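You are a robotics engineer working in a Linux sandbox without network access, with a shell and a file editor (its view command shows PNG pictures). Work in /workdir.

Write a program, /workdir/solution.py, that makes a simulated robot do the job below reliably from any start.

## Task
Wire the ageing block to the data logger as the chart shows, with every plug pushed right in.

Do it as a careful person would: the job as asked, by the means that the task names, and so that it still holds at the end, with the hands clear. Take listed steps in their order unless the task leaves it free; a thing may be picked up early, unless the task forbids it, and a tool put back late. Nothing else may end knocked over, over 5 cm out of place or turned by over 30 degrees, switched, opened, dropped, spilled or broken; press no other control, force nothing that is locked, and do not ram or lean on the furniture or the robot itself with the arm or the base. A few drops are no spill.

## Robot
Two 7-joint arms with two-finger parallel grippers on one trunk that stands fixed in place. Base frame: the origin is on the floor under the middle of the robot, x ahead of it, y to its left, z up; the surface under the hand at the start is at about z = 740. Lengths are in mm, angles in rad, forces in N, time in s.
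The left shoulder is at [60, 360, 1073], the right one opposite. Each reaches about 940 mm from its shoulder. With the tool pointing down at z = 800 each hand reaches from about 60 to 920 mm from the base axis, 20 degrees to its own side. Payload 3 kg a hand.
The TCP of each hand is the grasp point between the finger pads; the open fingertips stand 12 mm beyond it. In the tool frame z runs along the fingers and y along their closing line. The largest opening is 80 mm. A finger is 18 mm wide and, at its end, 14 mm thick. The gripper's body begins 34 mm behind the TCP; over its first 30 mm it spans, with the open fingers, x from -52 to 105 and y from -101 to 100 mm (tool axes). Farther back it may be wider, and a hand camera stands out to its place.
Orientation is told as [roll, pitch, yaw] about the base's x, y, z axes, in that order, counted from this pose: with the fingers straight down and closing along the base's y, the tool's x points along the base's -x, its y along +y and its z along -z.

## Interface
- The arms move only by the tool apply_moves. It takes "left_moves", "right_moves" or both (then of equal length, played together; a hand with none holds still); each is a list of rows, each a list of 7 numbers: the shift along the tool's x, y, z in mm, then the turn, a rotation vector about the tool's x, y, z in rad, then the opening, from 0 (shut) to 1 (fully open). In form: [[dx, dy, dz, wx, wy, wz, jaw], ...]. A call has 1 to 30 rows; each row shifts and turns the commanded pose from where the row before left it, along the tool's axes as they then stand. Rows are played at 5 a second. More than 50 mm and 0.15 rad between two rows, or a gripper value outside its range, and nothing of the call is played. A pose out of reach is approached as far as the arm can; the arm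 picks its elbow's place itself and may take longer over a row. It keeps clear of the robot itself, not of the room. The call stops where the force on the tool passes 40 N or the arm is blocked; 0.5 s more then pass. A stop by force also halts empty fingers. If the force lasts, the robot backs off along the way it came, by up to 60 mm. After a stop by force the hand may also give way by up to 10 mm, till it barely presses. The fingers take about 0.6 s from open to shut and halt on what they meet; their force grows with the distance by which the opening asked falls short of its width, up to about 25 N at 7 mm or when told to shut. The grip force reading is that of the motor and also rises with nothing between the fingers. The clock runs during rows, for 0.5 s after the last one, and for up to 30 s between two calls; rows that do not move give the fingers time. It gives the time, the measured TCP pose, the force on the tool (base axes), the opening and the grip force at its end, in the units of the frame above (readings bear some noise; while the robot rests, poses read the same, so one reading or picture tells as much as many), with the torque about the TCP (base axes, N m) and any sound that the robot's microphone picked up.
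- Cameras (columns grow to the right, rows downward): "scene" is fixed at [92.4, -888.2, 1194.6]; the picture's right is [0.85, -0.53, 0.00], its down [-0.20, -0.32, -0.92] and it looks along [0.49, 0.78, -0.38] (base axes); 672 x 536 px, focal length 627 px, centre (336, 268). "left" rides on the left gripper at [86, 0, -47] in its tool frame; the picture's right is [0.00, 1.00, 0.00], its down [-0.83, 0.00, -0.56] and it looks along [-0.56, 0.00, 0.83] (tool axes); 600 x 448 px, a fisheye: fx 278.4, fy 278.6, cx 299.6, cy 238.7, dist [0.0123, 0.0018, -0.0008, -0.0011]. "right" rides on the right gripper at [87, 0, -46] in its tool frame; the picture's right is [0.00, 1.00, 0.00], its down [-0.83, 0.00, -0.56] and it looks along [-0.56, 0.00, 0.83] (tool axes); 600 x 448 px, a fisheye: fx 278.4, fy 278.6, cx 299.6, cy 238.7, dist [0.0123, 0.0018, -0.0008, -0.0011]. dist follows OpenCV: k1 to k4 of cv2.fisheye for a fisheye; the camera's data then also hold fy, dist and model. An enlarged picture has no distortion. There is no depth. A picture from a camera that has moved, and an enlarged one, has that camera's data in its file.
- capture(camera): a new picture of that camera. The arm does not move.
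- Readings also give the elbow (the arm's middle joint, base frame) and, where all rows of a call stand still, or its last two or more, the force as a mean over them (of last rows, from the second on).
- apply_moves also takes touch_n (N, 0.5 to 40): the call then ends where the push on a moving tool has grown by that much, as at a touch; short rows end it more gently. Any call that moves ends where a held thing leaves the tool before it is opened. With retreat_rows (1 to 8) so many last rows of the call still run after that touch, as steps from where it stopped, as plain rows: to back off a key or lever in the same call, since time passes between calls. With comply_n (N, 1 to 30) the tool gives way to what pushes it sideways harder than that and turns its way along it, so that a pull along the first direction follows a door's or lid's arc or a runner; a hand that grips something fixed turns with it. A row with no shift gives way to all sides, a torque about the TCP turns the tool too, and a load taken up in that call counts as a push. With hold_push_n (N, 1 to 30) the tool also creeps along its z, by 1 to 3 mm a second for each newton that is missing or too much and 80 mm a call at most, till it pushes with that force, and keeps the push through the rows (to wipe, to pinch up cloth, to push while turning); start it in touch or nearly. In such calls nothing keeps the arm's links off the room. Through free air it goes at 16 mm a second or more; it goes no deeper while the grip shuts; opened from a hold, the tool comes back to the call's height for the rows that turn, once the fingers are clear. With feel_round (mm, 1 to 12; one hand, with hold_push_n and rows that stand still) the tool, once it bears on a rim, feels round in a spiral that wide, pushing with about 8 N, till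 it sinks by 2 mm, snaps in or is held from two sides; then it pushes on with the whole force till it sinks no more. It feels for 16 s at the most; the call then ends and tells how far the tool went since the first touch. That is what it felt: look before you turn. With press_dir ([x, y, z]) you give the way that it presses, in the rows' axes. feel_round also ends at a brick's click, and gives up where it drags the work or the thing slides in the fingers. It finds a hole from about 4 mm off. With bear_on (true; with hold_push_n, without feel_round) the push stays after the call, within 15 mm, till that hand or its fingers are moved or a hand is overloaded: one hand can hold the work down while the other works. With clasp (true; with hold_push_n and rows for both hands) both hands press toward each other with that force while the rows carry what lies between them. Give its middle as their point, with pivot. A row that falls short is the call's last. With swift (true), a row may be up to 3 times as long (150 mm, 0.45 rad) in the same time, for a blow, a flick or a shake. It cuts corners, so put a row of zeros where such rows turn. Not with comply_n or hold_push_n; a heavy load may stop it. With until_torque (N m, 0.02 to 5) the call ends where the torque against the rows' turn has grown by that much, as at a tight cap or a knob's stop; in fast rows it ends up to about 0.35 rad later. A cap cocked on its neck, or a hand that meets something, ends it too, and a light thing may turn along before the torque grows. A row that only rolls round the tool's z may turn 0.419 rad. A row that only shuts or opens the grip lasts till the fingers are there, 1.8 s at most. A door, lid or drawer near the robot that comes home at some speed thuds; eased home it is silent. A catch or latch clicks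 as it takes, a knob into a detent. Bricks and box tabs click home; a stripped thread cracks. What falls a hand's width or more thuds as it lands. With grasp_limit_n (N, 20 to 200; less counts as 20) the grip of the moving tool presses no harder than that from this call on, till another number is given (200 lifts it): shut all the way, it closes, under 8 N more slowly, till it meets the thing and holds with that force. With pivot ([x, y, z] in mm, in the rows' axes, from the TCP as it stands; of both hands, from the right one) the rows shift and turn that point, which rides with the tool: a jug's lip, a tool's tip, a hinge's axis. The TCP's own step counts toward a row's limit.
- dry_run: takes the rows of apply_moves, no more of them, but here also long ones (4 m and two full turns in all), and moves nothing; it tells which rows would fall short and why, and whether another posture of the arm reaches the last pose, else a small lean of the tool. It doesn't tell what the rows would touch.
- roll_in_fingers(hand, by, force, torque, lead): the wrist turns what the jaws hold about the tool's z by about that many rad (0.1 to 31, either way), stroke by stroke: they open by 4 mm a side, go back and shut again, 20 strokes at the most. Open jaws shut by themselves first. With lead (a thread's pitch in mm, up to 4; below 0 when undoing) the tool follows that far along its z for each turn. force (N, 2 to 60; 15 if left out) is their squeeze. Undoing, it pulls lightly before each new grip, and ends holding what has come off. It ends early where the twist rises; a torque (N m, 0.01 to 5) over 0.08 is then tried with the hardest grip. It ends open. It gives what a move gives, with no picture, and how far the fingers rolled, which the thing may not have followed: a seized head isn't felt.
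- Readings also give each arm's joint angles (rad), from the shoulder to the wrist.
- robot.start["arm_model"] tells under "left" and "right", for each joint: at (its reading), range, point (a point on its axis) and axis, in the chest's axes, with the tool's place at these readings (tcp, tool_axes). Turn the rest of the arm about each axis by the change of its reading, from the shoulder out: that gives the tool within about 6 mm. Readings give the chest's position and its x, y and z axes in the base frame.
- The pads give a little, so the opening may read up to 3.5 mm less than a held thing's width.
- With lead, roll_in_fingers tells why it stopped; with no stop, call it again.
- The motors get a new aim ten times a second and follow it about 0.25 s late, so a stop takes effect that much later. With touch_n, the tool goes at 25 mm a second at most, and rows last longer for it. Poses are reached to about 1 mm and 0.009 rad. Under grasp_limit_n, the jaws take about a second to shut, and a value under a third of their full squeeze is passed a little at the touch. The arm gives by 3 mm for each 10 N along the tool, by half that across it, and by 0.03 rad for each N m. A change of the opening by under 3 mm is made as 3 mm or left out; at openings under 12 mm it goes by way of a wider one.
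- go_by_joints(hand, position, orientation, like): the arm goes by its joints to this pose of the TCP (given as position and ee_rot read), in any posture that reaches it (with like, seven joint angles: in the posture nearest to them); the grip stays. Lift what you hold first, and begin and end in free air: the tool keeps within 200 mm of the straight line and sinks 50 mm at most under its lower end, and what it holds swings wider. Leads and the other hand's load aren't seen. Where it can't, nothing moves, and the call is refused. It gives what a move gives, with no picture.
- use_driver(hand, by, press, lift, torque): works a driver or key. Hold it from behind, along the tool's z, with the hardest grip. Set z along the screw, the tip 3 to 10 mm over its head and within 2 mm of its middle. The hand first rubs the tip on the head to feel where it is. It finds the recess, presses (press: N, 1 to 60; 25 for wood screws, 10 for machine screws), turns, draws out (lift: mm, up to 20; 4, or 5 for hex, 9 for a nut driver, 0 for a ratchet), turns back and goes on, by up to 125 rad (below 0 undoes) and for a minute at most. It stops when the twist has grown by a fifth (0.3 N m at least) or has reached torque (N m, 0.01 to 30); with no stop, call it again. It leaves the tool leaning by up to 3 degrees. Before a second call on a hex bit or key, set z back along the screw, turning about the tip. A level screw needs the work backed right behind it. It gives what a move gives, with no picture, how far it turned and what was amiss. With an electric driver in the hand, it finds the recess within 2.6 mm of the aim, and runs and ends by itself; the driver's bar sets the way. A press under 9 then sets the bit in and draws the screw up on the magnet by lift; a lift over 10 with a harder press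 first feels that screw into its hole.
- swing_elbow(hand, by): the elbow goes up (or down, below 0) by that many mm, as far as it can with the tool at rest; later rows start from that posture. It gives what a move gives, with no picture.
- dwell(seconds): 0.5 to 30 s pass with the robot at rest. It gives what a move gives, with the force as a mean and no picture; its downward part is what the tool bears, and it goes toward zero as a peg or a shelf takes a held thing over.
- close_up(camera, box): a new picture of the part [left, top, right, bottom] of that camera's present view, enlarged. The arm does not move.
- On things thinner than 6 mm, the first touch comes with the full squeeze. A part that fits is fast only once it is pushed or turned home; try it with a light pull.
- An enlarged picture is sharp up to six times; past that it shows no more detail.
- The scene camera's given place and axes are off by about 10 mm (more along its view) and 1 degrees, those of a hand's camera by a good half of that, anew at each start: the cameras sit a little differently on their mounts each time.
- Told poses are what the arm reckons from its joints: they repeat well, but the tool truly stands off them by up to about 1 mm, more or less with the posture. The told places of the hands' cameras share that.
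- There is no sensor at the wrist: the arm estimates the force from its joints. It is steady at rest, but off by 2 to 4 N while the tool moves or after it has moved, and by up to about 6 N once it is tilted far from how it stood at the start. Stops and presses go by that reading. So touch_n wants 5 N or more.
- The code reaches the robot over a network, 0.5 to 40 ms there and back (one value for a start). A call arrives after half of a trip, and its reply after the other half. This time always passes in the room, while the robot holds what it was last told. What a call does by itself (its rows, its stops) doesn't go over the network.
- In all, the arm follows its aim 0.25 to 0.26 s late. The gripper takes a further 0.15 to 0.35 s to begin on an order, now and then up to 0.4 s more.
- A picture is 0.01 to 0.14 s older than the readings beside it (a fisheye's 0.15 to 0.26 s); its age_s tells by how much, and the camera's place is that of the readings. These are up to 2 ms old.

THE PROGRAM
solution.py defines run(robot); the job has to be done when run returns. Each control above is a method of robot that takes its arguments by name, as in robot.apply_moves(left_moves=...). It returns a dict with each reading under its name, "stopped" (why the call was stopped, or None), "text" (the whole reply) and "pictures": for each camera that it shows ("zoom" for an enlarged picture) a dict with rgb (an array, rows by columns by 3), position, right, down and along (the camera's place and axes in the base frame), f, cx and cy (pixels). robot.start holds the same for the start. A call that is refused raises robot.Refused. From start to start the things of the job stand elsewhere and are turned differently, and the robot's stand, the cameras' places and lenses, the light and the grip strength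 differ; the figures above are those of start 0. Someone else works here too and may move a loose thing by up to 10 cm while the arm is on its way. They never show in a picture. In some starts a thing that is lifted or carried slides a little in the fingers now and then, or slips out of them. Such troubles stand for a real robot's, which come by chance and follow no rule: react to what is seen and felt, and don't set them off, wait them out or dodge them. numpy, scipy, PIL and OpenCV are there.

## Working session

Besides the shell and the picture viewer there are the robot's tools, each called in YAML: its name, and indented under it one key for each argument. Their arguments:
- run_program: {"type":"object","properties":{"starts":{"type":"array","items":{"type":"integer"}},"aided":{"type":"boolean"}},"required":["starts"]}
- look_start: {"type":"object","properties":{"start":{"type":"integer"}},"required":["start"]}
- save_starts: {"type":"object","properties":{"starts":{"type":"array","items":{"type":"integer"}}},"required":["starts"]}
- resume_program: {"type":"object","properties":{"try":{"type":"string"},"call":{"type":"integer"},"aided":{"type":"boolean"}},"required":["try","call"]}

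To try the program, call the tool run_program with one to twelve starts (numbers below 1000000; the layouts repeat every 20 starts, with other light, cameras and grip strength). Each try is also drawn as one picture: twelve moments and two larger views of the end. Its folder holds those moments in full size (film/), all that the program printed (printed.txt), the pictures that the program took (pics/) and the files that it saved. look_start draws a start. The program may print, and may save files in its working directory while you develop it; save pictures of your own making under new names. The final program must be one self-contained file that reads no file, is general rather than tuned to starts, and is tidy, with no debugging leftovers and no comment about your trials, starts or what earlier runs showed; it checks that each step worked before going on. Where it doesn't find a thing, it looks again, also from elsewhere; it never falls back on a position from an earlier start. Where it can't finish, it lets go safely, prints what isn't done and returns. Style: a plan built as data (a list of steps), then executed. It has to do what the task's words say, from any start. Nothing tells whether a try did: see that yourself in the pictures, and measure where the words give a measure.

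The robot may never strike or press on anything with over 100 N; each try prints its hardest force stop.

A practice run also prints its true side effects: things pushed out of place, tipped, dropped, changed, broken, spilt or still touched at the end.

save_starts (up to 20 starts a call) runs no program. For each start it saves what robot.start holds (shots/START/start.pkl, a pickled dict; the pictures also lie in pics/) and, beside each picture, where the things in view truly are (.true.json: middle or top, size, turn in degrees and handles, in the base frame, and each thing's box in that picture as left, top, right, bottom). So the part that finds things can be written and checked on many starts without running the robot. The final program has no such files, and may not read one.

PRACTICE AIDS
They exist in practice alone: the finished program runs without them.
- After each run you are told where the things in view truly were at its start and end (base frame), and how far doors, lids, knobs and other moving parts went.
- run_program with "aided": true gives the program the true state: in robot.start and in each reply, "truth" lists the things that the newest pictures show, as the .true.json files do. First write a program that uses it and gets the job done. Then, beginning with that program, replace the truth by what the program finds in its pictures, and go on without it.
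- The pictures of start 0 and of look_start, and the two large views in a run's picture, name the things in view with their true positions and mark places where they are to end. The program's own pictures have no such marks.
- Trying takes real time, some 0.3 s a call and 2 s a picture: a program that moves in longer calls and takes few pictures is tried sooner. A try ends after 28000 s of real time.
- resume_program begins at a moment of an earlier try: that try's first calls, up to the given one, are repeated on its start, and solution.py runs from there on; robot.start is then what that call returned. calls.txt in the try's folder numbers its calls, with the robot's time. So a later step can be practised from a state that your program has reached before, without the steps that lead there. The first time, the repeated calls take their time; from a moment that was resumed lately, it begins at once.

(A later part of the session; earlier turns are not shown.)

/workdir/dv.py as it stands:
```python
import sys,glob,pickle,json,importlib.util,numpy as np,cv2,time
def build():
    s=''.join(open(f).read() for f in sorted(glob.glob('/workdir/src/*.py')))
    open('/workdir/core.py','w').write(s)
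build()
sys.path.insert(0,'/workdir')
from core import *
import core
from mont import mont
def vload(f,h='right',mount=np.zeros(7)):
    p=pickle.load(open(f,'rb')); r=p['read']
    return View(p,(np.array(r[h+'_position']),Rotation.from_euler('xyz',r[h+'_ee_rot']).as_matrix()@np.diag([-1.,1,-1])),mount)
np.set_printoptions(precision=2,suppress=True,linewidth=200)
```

run_program:
  starts: [200,201,202,203,207,210,215,217,204,209,218,211]

```text
start 200: the program ran to its end; ended at 853 s after 455 calls; force stops 2, the hardest at 40 N; side effects: none; picture: runs/054_start200/film.png
truly, at the start (base frame, mm): red lead middle [504.0, -344.0, 742.0]; red plug middle [645.0, -335.0, 746.0], turned -97.0 degrees; red plug middle [639.0, -384.0, 746.0], turned -97.0 degrees; yellow lead middle [457.0, 398.0, 742.0]; yellow plug middle [597.0, 382.0, 746.0], turned -107.0 degrees; yellow plug middle [583.0, 334.0, 746.0], turned -107.0 degrees; green lead middle [561.0, -12.0, 742.0]; green plug middle [545.0, -156.0, 746.0], turned 151.0 degrees; green plug middle [502.0, -131.0, 746.0], turned 151.0 degrees; blue lead middle [442.0, 282.0, 742.0]; blue plug middle [581.0, 261.0, 746.0], turned -109.0 degrees; blue plug middle [565.0, 214.0, 746.0], turned -109.0 degrees; black lead middle [530.0, -558.0, 742.0]; black plug middle [638.0, -467.0, 746.0], turned -60.0 degrees; black plug middle [663.0, -510.0, 746.0], turned -60.0 degrees; ageing block middle [654.0, 49.0, 800.0], turned -89.0 degrees
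truly, at the end (base frame, mm): red lead middle [502.0, -13.0, 765.0]; red plug middle [579.0, 127.0, 785.0], turned -88.0 degrees; red plug middle [599.0, -149.0, 785.0], turned -86.0 degrees; yellow lead middle [476.0, -17.0, 763.0]; yellow plug middle [596.0, -109.0, 785.0], turned -85.0 degrees; yellow plug middle [580.0, 87.0, 785.0], turned -88.0 degrees; green lead middle [535.0, -62.0, 757.0]; green plug middle [605.0, -229.0, 785.0], turned -85.0 degrees; green plug middle [581.0, 47.0, 785.0], turned -88.0 degrees; blue lead middle [504.0, -135.0, 764.0]; blue plug middle [609.0, -268.0, 785.0], turned -86.0 degrees; blue plug middle [582.0, 8.0, 785.0], turned -90.0 degrees; black lead middle [472.0, -125.0, 763.0]; black plug middle [602.0, -189.0, 785.0], turned -85.0 degrees; black plug middle [583.0, -32.0, 785.0], turned -89.0 degrees
chart: A-red-2 B-yellow-1 C-green-4 D-blue-5 E-black-3
connect red 2: the hand no longer gets to socket 2
done: every plug snapped in and is seen in its socket

start 201: the program ran to its end; ended at 713 s after 379 calls; force stops 1, the hardest at 40 N; side effects: none; picture: runs/054_start201/film.png
truly, at the start (base frame, mm): red lead middle [716.0, -345.0, 742.0]; red plug middle [854.0, -314.0, 746.0], turned -88.0 degrees; red plug middle [856.0, -364.0, 746.0], turned -88.0 degrees; yellow lead middle [587.0, 423.0, 742.0]; yellow plug middle [725.0, 393.0, 746.0], turned -112.0 degrees; yellow plug middle [706.0, 347.0, 746.0], turned -112.0 degrees; green lead middle [595.0, -128.0, 742.0]; green plug middle [583.0, -269.0, 746.0], turned 165.0 degrees; green plug middle [534.0, -256.0, 746.0], turned 165.0 degrees; blue lead middle [695.0, 302.0, 742.0]; blue plug middle [834.0, 274.0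, 746.0], turned -111.0 degrees; blue plug middle [815.0, 228.0, 746.0], turned -112.0 degrees; black lead middle [620.0, -513.0, 742.0]; black plug middle [754.0, -466.0, 746.0], turned -81.0 degrees; black plug middle [762.0, -515.0, 746.0], turned -81.0 degrees; ageing block middle [807.0, 50.0, 800.0], turned -89.0 degrees
truly, at the end (base frame, mm): red lead middle [635.0, -22.0, 769.0]; red plug middle [733.0, 129.0, 785.0], turned 91.0 degrees; red plug middle [685.0, -180.0, 785.0], turned -90.0 degrees; yellow lead middle [605.0, -16.0, 763.0]; yellow plug middle [684.0, -141.0, 785.0], turned -89.0 degrees; yellow plug middle [733.0, 89.0, 785.0], turned -90.0 degrees; green lead middle [627.0, -100.0, 763.0]; green plug middle [686.0, -261.0, 785.0], turned -88.0 degrees; green plug middle [734.0, 49.0, 785.0], turned -89.0 degrees; blue lead middle [629.0, -143.0, 766.0]; blue plug middle [734.0, 9.0, 785.0], turned -90.0 degrees; blue plug middle [686.0, -300.0, 785.0], turned -91.0 degrees; black lead middle [597.0, -112.0, 764.0]; black plug middle [686.0, -221.0, 785.0], turned -89.0 degrees; black plug middle [734.0, -31.0, 785.0], turned -90.0 degrees
chart: A-red-2 B-yellow-1 C-green-4 D-blue-5 E-black-3
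done: every plug snapped in and is seen in its socket

start 202: the program ran to its end; ended at 670 s after 342 calls; force stops 0; side effects: none; picture: runs/054_start202/film.png
truly, at the start (base frame, mm): red lead middle [437.0, -249.0, 742.0]; red plug middle [581.0, -262.0, 746.0], turned -125.0 degrees; red plug middle [552.0, -303.0, 746.0], turned -125.0 degrees; yellow lead middle [635.0, 319.0, 742.0]; yellow plug middle [772.0, 317.0, 746.0], turned -94.0 degrees; yellow plug middle [769.0, 267.0, 746.0], turned -94.0 degrees; green lead middle [524.0, -84.0, 742.0]; green plug middle [506.0, -224.0, 746.0], turned 162.0 degrees; green plug middle [458.0, -209.0, 746.0], turned 162.0 degrees; blue lead middle [470.0, 187.0, 742.0]; blue plug middle [569.0, 287.0, 746.0], turned -55.0 degrees; blue plug middle [598.0, 246.0, 746.0], turned -55.0 degrees; black lead middle [561.0, -359.0, 742.0]; black plug middle [704.0, -353.0, 746.0], turned -105.0 degrees; black plug middle [692.0, -402.0, 746.0], turned -105.0 degrees; ageing block middle [737.0, 106.0, 800.0], turned -81.0 degrees
truly, at the end (base frame, mm): red lead middle [577.0, 8.0, 779.0]; red plug middle [692.0, -115.0, 785.0], turned -89.0 degrees; red plug middle [652.0, 173.0, 785.0], turned -81.0 degrees; yellow lead middle [568.0, 13.0, 788.0]; yellow plug middle [658.0, 133.0, 785.0], turned -81.0 degrees; yellow plug middle [691.0, -75.0, 785.0], turned -87.0 degrees; green lead middle [589.0, -51.0, 779.0]; green plug middle [665.0, 94.0, 785.0], turned -81.0 degrees; green plug middle [694.0, -195.0, 785.0], turned 92.0 degrees; blue lead middle [588.0, -98.0, 767.0]; blue plug middle [696.0, -235.0, 785.0], turned -89.0 degrees; blue plug middle [671.0, 54.0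, 785.0], turned -81.0 degrees; black lead middle [571.0, -68.0, 775.0]; black plug middle [678.0, 15.0, 785.0], turned -81.0 degrees; black plug middle [694.0, -155.0, 785.0], turned -88.0 degrees
chart: A-red-2 B-yellow-1 C-green-4 D-blue-5 E-black-3
done: every plug snapped in and is seen in its socket

start 203: the program ran to its end; ended at 682 s after 372 calls; force stops 0; side effects: none; picture: runs/054_start203/film.png
truly, at the start (base frame, mm): red lead middle [457.0, -334.0, 742.0]; red plug middle [594.0, -292.0, 746.0], turned -77.0 degrees; red plug middle [595.0, -332.0, 746.0], turned -84.0 degrees; yellow lead middle [508.0, 483.0, 742.0]; yellow plug middle [639.0, 430.0, 746.0], turned -122.0 degrees; yellow plug middle [612.0, 388.0, 746.0], turned -122.0 degrees; green lead middle [461.0, 48.0, 742.0]; green plug middle [491.0, -90.0, 746.0], turned -178.0 degrees; green plug middle [441.0, -92.0, 746.0], turned -178.0 degrees; blue lead middle [572.0, 200.0, 742.0]; blue plug middle [674.0, 298.0, 746.0], turned -56.0 degrees; blue plug middle [702.0, 256.0, 746.0], turned -57.0 degrees; black lead middle [585.0, -395.0, 742.0]; black plug middle [720.0, -356.0, 746.0], turned -84.0 degrees; black plug middle [726.0, -406.0, 746.0], turned -87.0 degrees; ageing block middle [690.0, 104.0, 800.0], turned -94.0 degrees
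truly, at the end (base frame, mm): red lead middle [518.0, 57.0, 770.0]; red plug middle [612.0, -91.0, 785.0], turned -95.0 degrees; red plug middle [623.0, 189.0, 785.0], turned -94.0 degrees; yellow lead middle [501.0, 59.0, 777.0]; yellow plug middle [616.0, -51.0, 785.0], turned -94.0 degrees; yellow plug middle [620.0, 149.0, 785.0], turned -94.0 degrees; green lead middle [539.0, 8.0, 764.0]; green plug middle [606.0, -171.0, 785.0], turned -95.0 degrees; green plug middle [617.0, 109.0, 785.0], turned -94.0 degrees; blue lead middle [532.0, -68.0, 763.0]; blue plug middle [615.0, 69.0, 785.0], turned -94.0 degrees; blue plug middle [603.0, -210.0, 785.0], turned -95.0 degrees; black lead middle [491.0, -49.0, 763.0]; black plug middle [609.0, -131.0, 785.0], turned -95.0 degrees; black plug middle [612.0, 30.0, 785.0], turned -94.0 degrees
chart: A-red-2 B-yellow-1 C-green-4 D-blue-5 E-black-3
connect blue D: the left arm stopped: stopped in row 5 (left hand): the held thing left the tool; the commanded pose is now the measured one
connect black 3: the right arm stopped: stopped in row 5 (right hand): the held thing left the tool; the commanded pose is now the measured one
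done: every plug snapped in and is seen in its socket

start 207: the program ran to its end; ended at 2812 s after 1574 calls; force stops 4, the hardest at 48 N; side effects: logger was pushed out of place; picture: runs/054_start207/film.png
truly, at the start (base frame, mm): red lead middle [594.0, -300.0, 742.0]; red plug middle [726.0, -249.0, 746.0], turned -79.0 degrees; red plug middle [735.0, -298.0, 746.0], turned -79.0 degrees; yellow lead middle [452.0, 292.0, 740.0]; yellow plug middle [590.0, 322.0, 746.0], turned -88.0 degrees; yellow plug middle [591.0, 272.0, 746.0], turned -88.0 degrees; green lead middle [612.0, 82.0, 742.0]; green plug middle [551.0, -46.0, 746.0], turned 145.0 degrees; green plug middle [510.0, -17.0, 746.0], turned 144.0 degrees; blue lead middle [666.0, 309.0, 748.0]; blue plug middle [797.0, 357.0, 746.0], turned -80.0 degrees; blue plug middle [806.0, 307.0, 746.0], turned -80.0 degrees; black lead middle [728.0, -462.0, 742.0]; black plug middle [828.0, -361.0, 746.0], turned -55.0 degrees; black plug middle [857.0, -402.0, 746.0], turned -55.0 degrees; ageing block middle [729.0, 155.0, 800.0], turned -91.0 degrees
truly, at the end (base frame, mm): red lead middle [554.0, 314.0, 770.0]; red plug middle [661.0, 319.0, 785.0], turned -99.0 degrees; red plug middle [567.0, 132.0, 785.0], turned -155.0 degrees; yellow lead middle [528.0, 253.0, 762.0]; yellow plug middle [653.0, 279.0, 785.0], turned -98.0 degrees; yellow plug middle [601.0, 149.0, 785.0], turned -149.0 degrees; green lead middle [584.0, 217.0, 757.0]; green plug middle [496.0, 93.0, 785.0], turned -153.0 degrees; green plug middle [648.0, 240.0, 785.0], turned -99.0 degrees; blue lead middle [413.0, 218.0, 744.0]; blue plug middle [461.0, 74.0, 785.0], turned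 -152.0 degrees; blue plug middle [515.0, 183.0, 749.0], turned -171.0 degrees; black lead middle [507.0, 235.0, 769.0]; black plug middle [532.0, 111.0, 785.0], turned -152.0 degrees; black plug middle [635.0, 162.0, 785.0], turned -103.0 degrees
: the force on the tool passed its limit at 44 N (the readings are from after the stop); the commanded pose is now the measured one
withdraw: the left arm did not get home: stopped in row 2 (left hand): the force on the tool passed its limit at 48 N (the readings are from after the stop); the commanded pose is now the measured one
connect blue D: no loose blue plug was found
recover: the data logger was not found
recover: the data logger was not found
connect blue D: no loose blue plug was found
recover: the data logger was not found
recover: the data logger was not found
the red plug is no longer in socket A
inspect: the data logger was not found
recover: the data logger was not found
recover: the data logger was not found
inspect: the data logger was not found
recover: the data logger was not found
recover: the data logger was not found
inspect: the data logger was not found
recover: the data logger was not found
recover: the data logger was not found
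connect blue D: no loose blue plug was found
recover: the data logger was not found
recover: the data logger was not found
connect blue D: no loose blue plug was found
recover: the data logger was not found
recover: the data logger was not found
connect blue D: no loose blue plug was found
recover: the data logger was not found
recover: the data logger was not found
inspect: the data logger was not found
recover: the data logger was not found
recover: the data logger was not found
inspect: the data logger was not found
recover: the data logger was not found
recover: the data logger was not found
inspect: the data logger was not found
recover: the data logger was not found
recover: the data logger was not found
connect blue D: no loose blue plug was found
recover: the data logger was not found
recover: the data logger was not found
connect blue D: no loose blue plug was found
recover: the data logger was not found
recover: the data logger was not found
connect blue D: the blue plug is no longer where it was seen
recover: the data logger was not found
recover: the data logger was not found
inspect: the data logger was not found
recover: the data logger was not found
recover: the data logger was not found
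inspect: the data logger was not found
recover: the data logger was not found
recover: the data logger was not found
inspect: the data logger was not found
recover: the data logger was not found
recover: the data logger was not found
not done: the step 'inspect' failed; the blue plug is not right in socket D

start 210: the program ran to its end; ended at 911 s after 477 calls; force stops 3, the hardest at 43 N; side effects: none; picture: runs/054_start210/film.png
truly, at the start (base frame, mm): red lead middle [432.0, -389.0, 742.0]; red plug middle [560.0, -343.0, 746.0], turned -71.0 degrees; red plug middle [577.0, -390.0, 746.0], turned -71.0 degrees; yellow lead middle [397.0, 279.0, 743.0]; yellow plug middle [503.0, 371.0, 746.0], turned -58.0 degrees; yellow plug middle [529.0, 328.0, 747.0], turned -58.0 degrees; green lead middle [393.0, 29.0, 742.0]; green plug middle [474.0, -86.0, 746.0], turned -155.0 degrees; green plug middle [429.0, -107.0, 746.0], turned -155.0 degrees; blue lead middle [426.0, 273.0, 745.0]; blue plug middle [568.0, 276.0, 746.0], turned -93.0 degrees; blue plug middle [558.0, 225.0, 746.0], turned -96.0 degrees; black lead middle [354.0, -451.0, 740.0]; black plug middle [495.0, -440.0, 746.0], turned -96.0 degrees; black plug middle [490.0, -490.0, 746.0], turned -96.0 degrees; ageing block middle [640.0, 47.0, 800.0], turned -94.0 degrees
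truly, at the end (base frame, mm): red lead middle [478.0, -17.0, 770.0]; red plug middle [558.0, -145.0, 785.0], turned -90.0 degrees; red plug middle [574.0, 128.0, 785.0], turned -91.0 degrees; yellow lead middle [477.0, -33.0, 762.0]; yellow plug middle [572.0, 87.0, 785.0], turned -90.0 degrees; yellow plug middle [557.0, -105.0, 785.0], turned -88.0 degrees; green lead middle [450.0, -88.0, 755.0]; green plug middle [571.0, 48.0, 785.0], turned -92.0 degrees; green plug middle [560.0, -225.0, 785.0], turned -88.0 degrees; blue lead middle [486.0, -121.0, 759.0]; blue plug middle [562.0, -265.0, 785.0], turned -89.0 degrees; blue plug middle [570.0, 8.0, 785.0], turned -92.0 degrees; black lead middle [443.0, -107.0, 764.0]; black plug middle [559.0, -185.0, 785.0], turned -88.0 degrees; black plug middle [569.0, -32.0, 785.0], turned -93.0 degrees
chart: A-red-2 B-yellow-1 C-green-4 D-blue-5 E-black-3
connect blue 5: the left arm stopped: stopped in row 3 (left hand): the held thing left the tool; the commanded pose is now the measured one
connect red 2: the red plug sticks short of home
the plug in socket 2 stands out by 9 mm
done: every plug snapped in and is seen in its socket

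start 215: the program ran to its end; ended at 713 s after 370 calls; force stops 1, the hardest at 40 N; side effects: none; picture: runs/054_start215/film.png
truly, at the start (base frame, mm): red lead middle [463.0, -379.0, 741.0]; red plug middle [593.0, -324.0, 746.0], turned -77.0 degrees; red plug middle [604.0, -373.0, 746.0], turned -77.0 degrees; yellow lead middle [658.0, 250.0, 742.0]; yellow plug middle [782.0, 306.0, 746.0], turned -67.0 degrees; yellow plug middle [801.0, 260.0, 746.0], turned -67.0 degrees; green lead middle [440.0, -90.0, 740.0]; green plug middle [532.0, -197.0, 746.0], turned -149.0 degrees; green plug middle [489.0, -223.0, 746.0], turned -149.0 degrees; blue lead middle [477.0, 100.0, 742.0]; blue plug middle [582.0, 194.0, 746.0], turned -59.0 degrees; blue plug middle [609.0, 151.0, 746.0], turned -59.0 degrees; black lead middle [718.0, -494.0, 742.0]; black plug middle [814.0, -391.0, 746.0], turned -53.0 degrees; black plug middle [844.0, -431.0, 746.0], turned -53.0 degrees; ageing block middle [762.0, 46.0, 800.0], turned -77.0 degrees
truly, at the end (base frame, mm): red lead middle [577.0, -42.0, 767.0]; red plug middle [668.0, -175.0, 785.0], turned -85.0 degrees; red plug middle [673.0, 108.0, 785.0], turned -77.0 degrees; yellow lead middle [558.0, -39.0, 770.0]; yellow plug middle [682.0, 69.0, 785.0], turned -77.0 degrees; yellow plug middle [666.0, -134.0, 785.0], turned -86.0 degrees; green lead middle [567.0, -112.0, 758.0]; green plug middle [691.0, 30.0, 785.0], turned -77.0 degrees; green plug middle [674.0, -254.0, 785.0], turned -87.0 degrees; blue lead middle [613.0, -150.0, 768.0]; blue plug middle [676.0, -294.0, 785.0], turned -87.0 degrees; blue plug middle [700.0, -9.0, 785.0], turned -77.0 degrees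; black lead middle [583.0, -116.0, 771.0]; black plug middle [709.0, -48.0, 785.0], turned -77.0 degrees; black plug middle [671.0, -214.0, 785.0], turned -86.0 degrees
chart: A-red-2 B-yellow-1 C-green-4 D-blue-5 E-black-3
done: every plug snapped in and is seen in its socket

start 217: the program ran to its end; ended at 813 s after 439 calls; force stops 3, the hardest at 40 N; side effects: none; picture: runs/054_start217/film.png
truly, at the start (base frame, mm): red lead middle [576.0, -195.0, 742.0]; red plug middle [717.0, -188.0, 746.0], turned -98.0 degrees; red plug middle [710.0, -238.0, 746.0], turned -98.0 degrees; yellow lead middle [765.0, 473.0, 742.0]; yellow plug middle [891.0, 527.0, 746.0], turned -71.0 degrees; yellow plug middle [908.0, 480.0, 746.0], turned -71.0 degrees; green lead middle [626.0, 179.0, 742.0]; green plug middle [609.0, 39.0, 746.0], turned 163.0 degrees; green plug middle [561.0, 54.0, 746.0], turned 163.0 degrees; blue lead middle [578.0, 342.0, 742.0]; blue plug middle [699.0, 416.0, 746.0], turned -69.0 degrees; blue plug middle [717.0, 370.0, 746.0], turned -69.0 degrees; black lead middle [613.0, -308.0, 742.0]; black plug middle [751.0, -339.0, 746.0], turned -113.0 degrees; black plug middle [731.0, -386.0, 746.0], turned -113.0 degrees; data logger middle [752.0, -28.0, 790.0], turned -98.0 degrees
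truly, at the end (base frame, mm): red lead middle [629.0, 162.0, 761.0]; red plug middle [727.0, 286.0, 785.0], turned -88.0 degrees; red plug middle [722.0, 14.0, 785.0], turned -114.0 degrees; yellow lead middle [621.0, 152.0, 762.0]; yellow plug middle [739.0, 51.0, 785.0], turned -114.0 degrees; yellow plug middle [728.0, 246.0, 785.0], turned -88.0 degrees; green lead middle [615.0, 89.0, 757.0]; green plug middle [690.0, -59.0, 785.0], turned -114.0 degrees; green plug middle [730.0, 206.0, 785.0], turned -87.0 degrees; blue lead middle [611.0, 56.0, 761.0]; blue plug middle [674.0, -95.0, 785.0], turned -114.0 degrees; blue plug middle [732.0, 166.0, 785.0], turned -88.0 degrees; black lead middle [598.0, 62.0, 764.0]; black plug middle [706.0, -22.0, 785.0], turned -113.0 degrees; black plug middle [733.0, 126.0, 785.0], turned -87.0 degrees
chart: A-red-2 B-yellow-1 C-green-4 D-blue-5 E-black-3
connect green C: the left arm stopped: stopped in row 6 (left hand): the held thing left the tool; the commanded pose is now the measured one
done: every plug snapped in and is seen in its socket

start 204: the program ran to its end; ended at 2129 s after 1598 calls; force stops 3, the hardest at 40 N; side effects: tc red a on the floor; tc red b on the floor; picture: runs/054_start204/film.png
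truly, at the start (base frame, mm): red lead middle [654.0, -289.0, 742.0]; red plug middle [798.0, -296.0, 746.0], turned -110.0 degrees; red plug middle [781.0, -343.0, 746.0], turned -110.0 degrees; yellow lead middle [601.0, 388.0, 742.0]; yellow plug middle [731.0, 442.0, 746.0], turned -78.0 degrees; yellow plug middle [742.0, 393.0, 746.0], turned -78.0 degrees; green lead middle [567.0, -2.0, 742.0]; green plug middle [555.0, -146.0, 746.0], turned 155.0 degrees; green plug middle [510.0, -125.0, 746.0], turned 155.0 degrees; blue lead middle [457.0, 242.0, 742.0]; blue plug middle [576.0, 318.0, 746.0], turned -67.0 degrees; blue plug middle [595.0, 272.0, 746.0], turned -67.0 degrees; black lead middle [523.0, -399.0, 742.0]; black plug middle [663.0, -413.0, 746.0], turned -106.0 degrees; black plug middle [650.0, -461.0, 746.0], turned -106.0 degrees; ageing block middle [657.0, 105.0, 800.0], turned -80.0 degrees
truly, at the end (base frame, mm): red lead middle [398.0, -269.0, 5.0]; red plug middle [164.0, -328.0, 6.0], turned -68.0 degrees; red plug middle [625.0, -273.0, 16.0], turned 133.0 degrees; yellow lead middle [481.0, 24.0, 762.0]; yellow plug middle [607.0, -60.0, 785.0], turned -85.0 degrees; yellow plug middle [578.0, 131.0, 785.0], turned -80.0 degrees; green lead middle [485.0, -64.0, 758.0]; green plug middle [585.0, 91.0, 785.0], turned -79.0 degrees; green plug middle [617.0, -179.0, 785.0], turned -86.0 degrees; blue lead middle [526.0, -95.0, 766.0]; blue plug middle [592.0, 52.0, 785.0], turned -80.0 degrees; blue plug middle [620.0, -219.0, 785.0], turned -86.0 degrees; black lead middle [489.0, -85.0, 763.0]; black plug middle [614.0, -139.0, 785.0], turned -86.0 degrees; black plug middle [599.0, 13.0, 785.0], turned -80.0 degrees
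chart: A-red-2 B-yellow-1 C-green-4 D-blue-5 E-black-3
connect red 2: the hand no longer gets to socket 2
connect red 2: the hand no longer gets to socket 2
connect red 2: the fingers shut to 24 mm, not as on the red plug that was seen
connect red A: the red plug is no longer where it was seen
connect red A: the red plug is no longer where it was seen
connect red A: no loose red plug was found
connect red A: no loose red plug was found
connect red A: no loose red plug was found
connect red A: no loose red plug was found
connect red 2: no loose red plug was found
connect red 2: no loose red plug was found
connect red 2: no loose red plug was found
connect red A: no loose red plug was found
connect red A: no loose red plug was found
connect red A: no loose red plug was found
connect red 2: no loose red plug was found
connect red 2: no loose red plug was found
connect red 2: no loose red plug was found
connect red A: no loose red plug was found
connect red A: no loose red plug was found
connect red A: no loose red plug was found
connect red 2: no loose red plug was found
connect red 2: no loose red plug was found
connect red 2: no loose red plug was found
not done: the red plug is not right in socket A; the red plug is not right in socket 2

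start 209: the program ran to its end; ended at 629 s after 338 calls; force stops 0; side effects: none; picture: runs/054_start209/film.png
truly, at the start (base frame, mm): red lead middle [663.0, -335.0, 742.0]; red plug middle [804.0, -323.0, 746.0], turned -96.0 degrees; red plug middle [799.0, -373.0, 746.0], turned -96.0 degrees; yellow lead middle [565.0, 365.0, 742.0]; yellow plug middle [692.0, 426.0, 746.0], turned -74.0 degrees; yellow plug middle [705.0, 378.0, 746.0], turned -75.0 degrees; green lead middle [588.0, 28.0, 742.0]; green plug middle [618.0, -110.0, 746.0], turned -178.0 degrees; green plug middle [568.0, -111.0, 746.0], turned -178.0 degrees; blue lead middle [463.0, 257.0, 741.0]; blue plug middle [591.0, 317.0, 746.0], turned -75.0 degrees; blue plug middle [604.0, 268.0, 746.0], turned -75.0 degrees; black lead middle [457.0, -395.0, 741.0]; black plug middle [597.0, -375.0, 746.0], turned -92.0 degrees; black plug middle [595.0, -425.0, 746.0], turned -92.0 degrees; data logger middle [736.0, -138.0, 790.0], turned -89.0 degrees
truly, at the end (base frame, mm): red lead middle [597.0, 32.0, 765.0]; red plug middle [670.0, 167.0, 785.0], turned -85.0 degrees; red plug middle [694.0, -97.0, 785.0], turned -89.0 degrees; yellow lead middle [570.0, 26.0, 764.0]; yellow plug middle [694.0, -57.0, 785.0], turned -89.0 degrees; yellow plug middle [674.0, 127.0, 785.0], turned -84.0 degrees; green lead middle [568.0, -49.0, 757.0]; green plug middle [678.0, 87.0, 785.0], turned -83.0 degrees; green plug middle [694.0, -177.0, 785.0], turned -89.0 degrees; blue lead middle [590.0, -88.0, 763.0]; blue plug middle [694.0, -217.0, 785.0], turned -91.0 degrees; blue plug middle [683.0, 48.0, 785.0], turned -84.0 degrees; black lead middle [567.0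, -74.0, 763.0]; black plug middle [694.0, -137.0, 785.0], turned -90.0 degrees; black plug middle [687.0, 8.0, 785.0], turned -84.0 degrees
chart: A-red-2 B-yellow-1 C-green-4 D-blue-5 E-black-3
done: every plug snapped in and is seen in its socket

start 218: the program ran to its end; ended at 786 s after 412 calls; force stops 0; side effects: none; picture: runs/054_start218/film.png
truly, at the start (base frame, mm): red lead middle [331.0, -262.0, 742.0]; red plug middle [469.0, -289.0, 746.0], turned -111.0 degrees; red plug middle [451.0, -335.0, 746.0], turned -111.0 degrees; yellow lead middle [534.0, 306.0, 742.0]; yellow plug middle [655.0, 324.0, 746.0], turned -67.0 degrees; yellow plug middle [675.0, 277.0, 746.0], turned -67.0 degrees; green lead middle [426.0, -2.0, 742.0]; green plug middle [459.0, -139.0, 746.0], turned -177.0 degrees; green plug middle [409.0, -142.0, 746.0], turned -177.0 degrees; blue lead middle [394.0, 248.0, 742.0]; blue plug middle [532.0, 279.0, 746.0], turned -88.0 degrees; blue plug middle [534.0, 229.0, 746.0], turned -88.0 degrees; black lead middle [544.0, -373.0, 742.0]; black plug middle [665.0, -300.0, 746.0], turned -69.0 degrees; black plug middle [683.0, -347.0, 746.0], turned -69.0 degrees; ageing block middle [553.0, 91.0, 800.0], turned -87.0 degrees
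truly, at the end (base frame, mm): red lead middle [416.0, 19.0, 765.0]; red plug middle [476.0, 168.0, 785.0], turned -87.0 degrees; red plug middle [510.0, -118.0, 785.0], turned -78.0 degrees; yellow lead middle [389.0, -16.0, 772.0]; yellow plug middle [478.0, 127.0, 785.0], turned -86.0 degrees; yellow plug middle [502.0, -79.0, 785.0], turned 102.0 degrees; green lead middle [422.0, -66.0, 762.0]; green plug middle [526.0, -196.0, 785.0], turned -79.0 degrees; green plug middle [480.0, 87.0, 785.0], turned -87.0 degrees; blue lead middle [424.0, -109.0, 763.0]; blue plug middle [482.0, 48.0, 785.0], turned -87.0 degrees; blue plug middle [534.0, -235.0, 785.0], turned -78.0 degrees; black lead middle [390.0, -84.0, 765.0]; black plug middle [484.0, 7.0, 785.0], turned -87.0 degrees; black plug middle [518.0, -157.0, 785.0], turned -79.0 degrees
chart: A-red-2 B-yellow-1 C-green-4 D-blue-5 E-black-3
done: every plug snapped in and is seen in its socket

start 211: the program ran to its end; ended at 1567 s after 826 calls; force stops 0; side effects: none; picture: runs/054_start211/film.png
truly, at the start (base frame, mm): red lead middle [533.0, -304.0, 742.0]; red plug middle [664.0, -251.0, 746.0], turned -78.0 degrees; red plug middle [674.0, -300.0, 746.0], turned -78.0 degrees; yellow lead middle [763.0, 317.0, 743.0]; yellow plug middle [906.0, 301.0, 746.0], turned -102.0 degrees; yellow plug middle [886.0, 254.0, 746.0], turned -104.0 degrees; green lead middle [625.0, -10.0, 742.0]; green plug middle [670.0, -144.0, 746.0], turned -172.0 degrees; green plug middle [620.0, -151.0, 746.0], turned -172.0 degrees; blue lead middle [626.0, 270.0, 742.0]; blue plug middle [761.0, 314.0, 746.0], turned -84.0 degrees; blue plug middle [766.0, 264.0, 746.0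], turned -83.0 degrees; black lead middle [731.0, -522.0, 742.0]; black plug middle [832.0, -424.0, 746.0], turned -56.0 degrees; black plug middle [860.0, -466.0, 746.0], turned -56.0 degrees; ageing block middle [770.0, 96.0, 800.0], turned -92.0 degrees
truly, at the end (base frame, mm): red lead middle [652.0, 18.0, 774.0]; red plug middle [805.0, -104.0, 785.0], turned -92.0 degrees; red plug middle [699.0, 177.0, 785.0], turned -90.0 degrees; yellow lead middle [655.0, 16.0, 772.0]; yellow plug middle [698.0, 138.0, 785.0], turned 89.0 degrees; yellow plug middle [806.0, -65.0, 785.0], turned 88.0 degrees; green lead middle [664.0, -55.0, 757.0]; green plug middle [802.0, -184.0, 785.0], turned -92.0 degrees; green plug middle [697.0, 98.0, 785.0], turned -91.0 degrees; blue lead middle [690.0, -95.0, 766.0]; blue plug middle [696.0, 58.0, 785.0], turned -92.0 degrees; blue plug middle [801.0, -224.0, 785.0], turned -93.0 degrees; black lead middle [646.0, -97.0, 764.0]; black plug middle [804.0, -144.0, 785.0], turned -92.0 degrees; black plug middle [695.0, 18.0, 785.0], turned -92.0 degrees
chart: A-red-2 B-yellow-1 C-green-4 D-blue-5 E-black-3
connect yellow 1: no yellow plug could be brought within reach
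connect yellow 1: the yellow plug did not go into socket 1
connect blue 5: the fingers met something above the blue plug
restore_logger: the logger is not back in its place
restore_logger: the logger is not back in its place
restore_logger: the logger is not back in its place
restore_logger: the logger is not back in its place
restore_logger: the logger is not back in its place
restore_logger: the logger is not back in its place
restore_logger: the logger is not back in its place
restore_logger: the logger is not back in its place
restore_logger: the logger is not back in its place
restore_logger: the logger is not back in its place
restore_logger: the logger is not back in its place
restore_logger: the logger is not back in its place
not done: the step 'restore_logger' failed
```

```bash
cd /workdir && for s in 207 204 211; do echo == $s; ls runs/054_start$s; ls runs/054_start$s/pics | wc -l; head -c 2500 runs/054_start$s/printed.txt; done; head -5 runs/054_start207/calls.txt
```

```text
== 207
calls.txt
film
film.png
pics
printed.txt
solution.py
922
chart: A-red-2 B-yellow-1 C-green-4 D-blue-5 E-black-3
connect yellow B: the fingers shut to 23 mm, not as on the yellow plug that was seen
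connect yellow B: the fingers met something above the yellow plug
connect yellow 1: the fingers shut to 2 mm, not as on the yellow plug that was seen
the blue plug is no longer in socket D
connect blue D: the left arm stopped: it fell short
recover: the left arm did not get home: stopped in row 3 (left hand): the force on the tool passed its limit at 46 N (the readings are from after the stop); the commanded pose is now the measured one
recover: the left arm did not get home: stopped in row 3 (left hand): the force on the tool passed its limit at 44 N (the readings are from after the stop); the commanded pose is now the measured one
withdraw: the left arm did not get home: stopped in row 2 (left hand): the force on the tool passed its limit at 48 N (the readings are from after the stop); the commanded pose is now the measured one
connect blue D: no loose blue plug was found
recover: the data logger was not found
recover: the data logger was not found
connect blue D: no loose blue plug was found
recover: the data logger was not found
recover: the data logger was not found
the red plug is no longer in socket A
inspect: the data logger was not found
recover: the data logger was not found
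recover: the data logger was not found
inspect: the data logger was not found
recover: the data logger was not found
recover: the data logger was not found
inspect: the data logger was not found
recover: the data logger was not found
recover: the data logger was not found
connect blue D: no loose blue plug was found
recover: the data logger was not found
recover: the data logger was not found
connect blue D: no loose blue plug was found
recover: the data logger was not found
recover: the data logger was not found
connect blue D: no loose blue plug was found
recover: the data logger was not found
recover: the data logger was not found
inspect: the data logger was not found
recover: the data logger was not found
recover: the data logger was not found
inspect: the data logger was not found
recover: the data logger was not found
recover: the data logger was not found
inspect: the data logger was not found
recover: the data logger was not found
recover: the data logger was not found
connect blue D: no loose blue plug was found
recover: the data logger was not found
recover: the data logger was not found
connect blue D: no loose blue plug was f== 204
calls.txt
film
film.png
pics
printed.txt
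solution.py
778
chart: A-red-2 B-yellow-1 C-green-4 D-blue-5 E-black-3
connect red 2: the hand no longer gets to socket 2
connect red 2: the hand no longer gets to socket 2
connect red 2: the fingers shut to 24 mm, not as on the red plug that was seen
connect red A: the red plug is no longer where it was seen
connect red A: the red plug is no longer where it was seen
connect red A: no loose red plug was found
connect red A: no loose red plug was found
connect red A: no loose red plug was found
connect red A: no loose red plug was found
connect red 2: no loose red plug was found
connect red 2: no loose red plug was found
connect red 2: no loose red plug was found
connect red A: no loose red plug was found
connect red A: no loose red plug was found
connect red A: no loose red plug was found
connect red 2: no loose red plug was found
connect red 2: no loose red plug was found
connect red 2: no loose red plug was found
connect red A: no loose red plug was found
connect red A: no loose red plug was found
connect red A: no loose red plug was found
connect red 2: no loose red plug was found
connect red 2: no loose red plug was found
connect red 2: no loose red plug was found
not done: the red plug is not right in socket A; the red plug is not right in socket 2
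== 211
calls.txt
film
film.png
pics
printed.txt
solution.py
282
chart: A-red-2 B-yellow-1 C-green-4 D-blue-5 E-black-3
connect yellow 1: no yellow plug could be brought within reach
connect yellow 1: the yellow plug did not go into socket 1
connect blue 5: the fingers met something above the blue plug
restore_logger: the logger is not back in its place
restore_logger: the logger is not back in its place
restore_logger: the logger is not back in its place
restore_logger: the logger is not back in its place
restore_logger: the logger is not back in its place
restore_logger: the logger is not back in its place
restore_logger: the logger is not back in its place
restore_logger: the logger is not back in its place
restore_logger: the logger is not back in its place
restore_logger: the logger is not back in its place
restore_logger: the logger is not back in its place
restore_logger: the logger is not back in its place
not done: the step 'restore_logger' failed
1 2.4 s apply_moves
2 7.5 s go_by_joints
3 9.4 s apply_moves
4 9.5 s capture
5 12.3 s apply_moves
```

View /workdir/runs/054_start207/film.png

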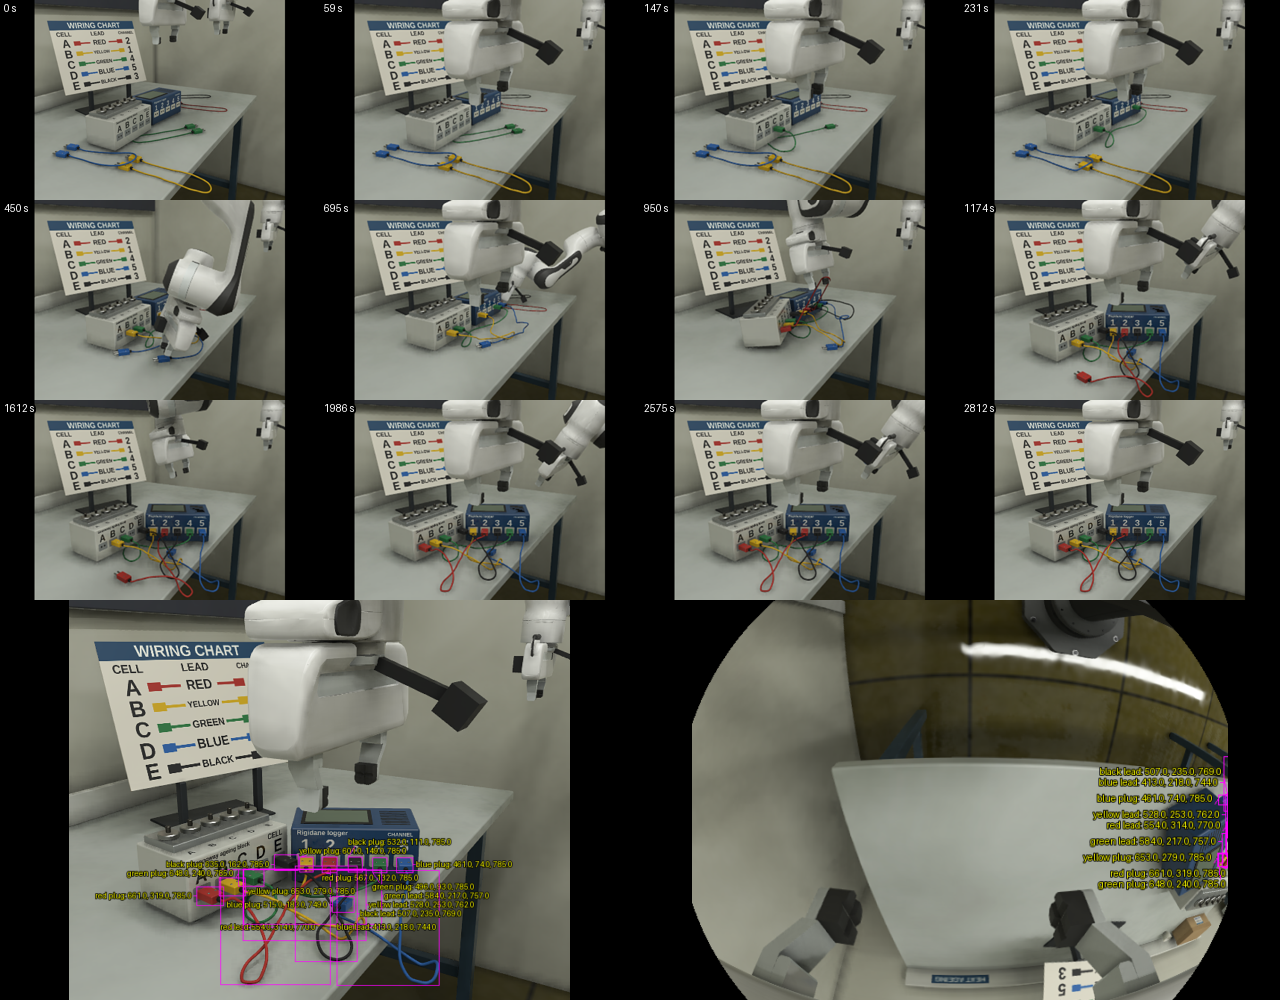

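```bash
cd /workdir && cat devrun.py && cat rec.py && cat replay.py
```

```text
"""dev driver"""
import sys,time; sys.path.insert(0,'/workdir')
from rec import *
import core
from core import *
np.set_printoptions(precision=1,suppress=True)
def LL(*a): L(*[round(float(x),2) if isinstance(x,(float,np.floating)) else x for x in a])
core.L=LL
def P(*a): L('!!',*a)
core.print=P
def show(x):
    return x.name if isinstance(x,Hand) else (x.hand.name,x.about,x.lean) if isinstance(x,Grip) else (x.centre,round(float(x.heading)),'SIDE'*x.on_side) if isinstance(x,Plug) else (x.position,round(float(x.yaw)),x.lean) if isinstance(x,Pose) else x if isinstance(x,(str,float)) else ''
def trace(name):
    f=getattr(Wirer,name)
    def g(s,*a,**k):
        LL('  >',name,*map(show,a))
        o=f(s,*a,**k)
        if name=='pick' and s.hands['left'].robot.truth and PEEK: a[0].hand.look()
        return o
    setattr(Wirer,name,g)
PEEK=True
for n in('pick','pull','put_down','nudge','level','hand_over','reel_in','offer','retake','recover','rake'): trace(n)
_look=Hand.look
def look(h,box=None):
    v=_look(h,box)
    if h.opening==0 and h.width>15:
        for t in h.robot.truth:
            if 'plug' in t['name'] and np.linalg.norm(np.array(t['centre'])-v.tool[0])<30:
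                A=body_axes(h.pose.yaw); LL('  > held',(np.array(t['centre'])-v.tool[0])@A-[11,0,-9.7],t['tilt']-90)
    return v
Hand.look=look
def dev(robot,resume=None,stop=999,prep=None,patience=1500,limit=3000):
    LIMIT[0]=limit
    core.PATIENCE=patience
    r=Rec(robot); t0=time.time(); L('T0',time.strftime('%H:%M:%S')); k=[0]; B=[]
    W=core.Wirer; att=core.attempt
    def mk(_):
        core.Wirer=W
        if resume: r.start=pickle.load(open('/workdir/shots/0/start.pkl','rb'))
        b=W(r)
        if resume:
            fresh=b; b=restore(r,*resume); k[0]=resume[1]; core.SURVEY=[]
            for n,v in vars(fresh).items():
                if not hasattr(b,n): setattr(b,n,v)
        if prep: prep(b)
        B.append(b); return b
    class Stop(Exception): pass
    def at(b,s):
        if k[0]>=stop: raise Stop
        if b.wiring and b.lying: checkpoint(b,r,k[0])
        k[0]+=1; L('==',s,'t',max(h.reply.get('time_s',0) for h in b.hands.values()))
        o=att(b,s)
        if not o: P('FAILED',s)
        return o
    core.Wirer=mk; core.attempt=at
    try: core.run(r)
    except (Stop,Halt): pass
    b=B[0]
    P('plugged',''.join(sorted(b.plugged)),'strayed',b.logger_start and round(b.strayed(b.logger)),'real',round(time.time()-t0),'cpu',round(time.process_time()),time.strftime('%H:%M:%S'))
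    print(len(b.plugged))
_gaps=Wirer.gaps
def gaps(s,*a):
    o=_gaps(s,*a); LL('  > gaps',{k:round(float(v),1) for k,v in sorted(o.items())}); return o
Wirer.gaps=gaps


_travel=Wirer.travel
def travel(s,h,g,**k):
    if traceback.extract_stack()[-2].name=='nudge':
        f=sys._getframe(1).f_locals; LL('  > stroke',h.name,f['side'],f['left'],f['length'],'from',s.logger.centre[:2],s.logger.heading,'room',s.elbow_room(s.logger,'12DE'))
    return _travel(s,h,g,**k)
Wirer.travel=travel
def begin(robot):
    r=Rec(robot); L('T0',time.strftime('%H:%M:%S')); b=Wirer(r)
    for s in SURVEY[:3]: assert attempt(b,s)
    return r,b
def startno(): return int(os.getcwd().split('start')[-1])
"""dev: robot proxy that logs and records"""
import pickle,numpy as np,os,time,builtins,sys,traceback
LOG=open('log.txt','a',buffering=1)
def L(*a): print(*a,file=LOG)
LIMIT=[1e9]
class Halt(Exception): pass
class Rec:
    def __init__(s,robot):
        s.t0=time.time(); s._r=robot; s.start=robot.start; s.Refused=robot.Refused; s.n=0; s.npic=0; s.truth=[]
        s.f=open('rec.pkl','wb'); pickle.dump(('start',{},dict(robot.start)),s.f)
    def __getattr__(s,name):
        fn=getattr(s._r,name)
        def call(**k):
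            if time.time()-s.t0>LIMIT[0]: raise Halt
            o=fn(**k); s.n+=1
            pickle.dump((name,k,o),s.f); s.f.flush()
            who=[f.name for f in traceback.extract_stack()[:-1] if f.filename.endswith('core.py') and f.name not in('move','feel','fly','look','run','look_from','travel')][-2:]
            if name=='apply_moves':
                h='left' if 'left_moves' in k else 'right'
                L(f'#{s.n}','/'.join(who),h[0],len(k[h+'_moves']),o[h+'_position'],np.degrees(o[h+'_ee_rot']).round().astype(int).tolist(),'F',o[h+'_force'],'w',o[h+'_gripper_width'],o['stopped'] or '',[l for l in o['text'].split('\n') if 'sound' in l or 'heard' in l or 'felt' in l or 'short' in l] or '')
            elif name=='dry_run': L(f'#{s.n}','dry',o['text'][:150])
            elif name=='go_by_joints': L(f'#{s.n}','/'.join(who),name,o[k['hand']+'_position'],o[k['hand']+'_joint angles'])
            else: L(f'#{s.n}','/'.join(who),name,k.get('camera',''))
            s.truth=o.get('truth',s.truth)
            return o
        return call
def checkpoint(b,r,tag):
    for h in b.hands.values(): h.robot=None
    b.refusal=None
    rep={n:h.reply for n,h in b.hands.items()}
    pickle.dump((r.n,b),open(f'state_{tag}.pkl','wb'))
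    for h in b.hands.values(): h.robot=r
    b.refusal=r.Refused
    L(f'== checkpoint {tag} call {r.n}')
def restore(r,tr,tag):
    r.n,b=pickle.load(open(f'/workdir/runs/{tr}/state_{tag}.pkl','rb'))
    for h in b.hands.values(): h.robot=r
    b.refusal=r.Refused
    return b
"""replay recorded replies through the current code, as long as the calls are the same kind"""
from dv import *
class Replay:
    class Refused(Exception): pass
    def __init__(s,run):
        f=open(f'/workdir/runs/{run}/rec.pkl','rb'); s.R=[]
        while 1:
            try: s.R.append(pickle.load(f))
            except Exception: break
        s.start=s.R[0][2]; s.n=0
    def __getattr__(s,name):
        def call(**k):
            s.n+=1; assert s.R[s.n][0]==name,(s.n,name,s.R[s.n][0]); return s.R[s.n][2]
        return call
```

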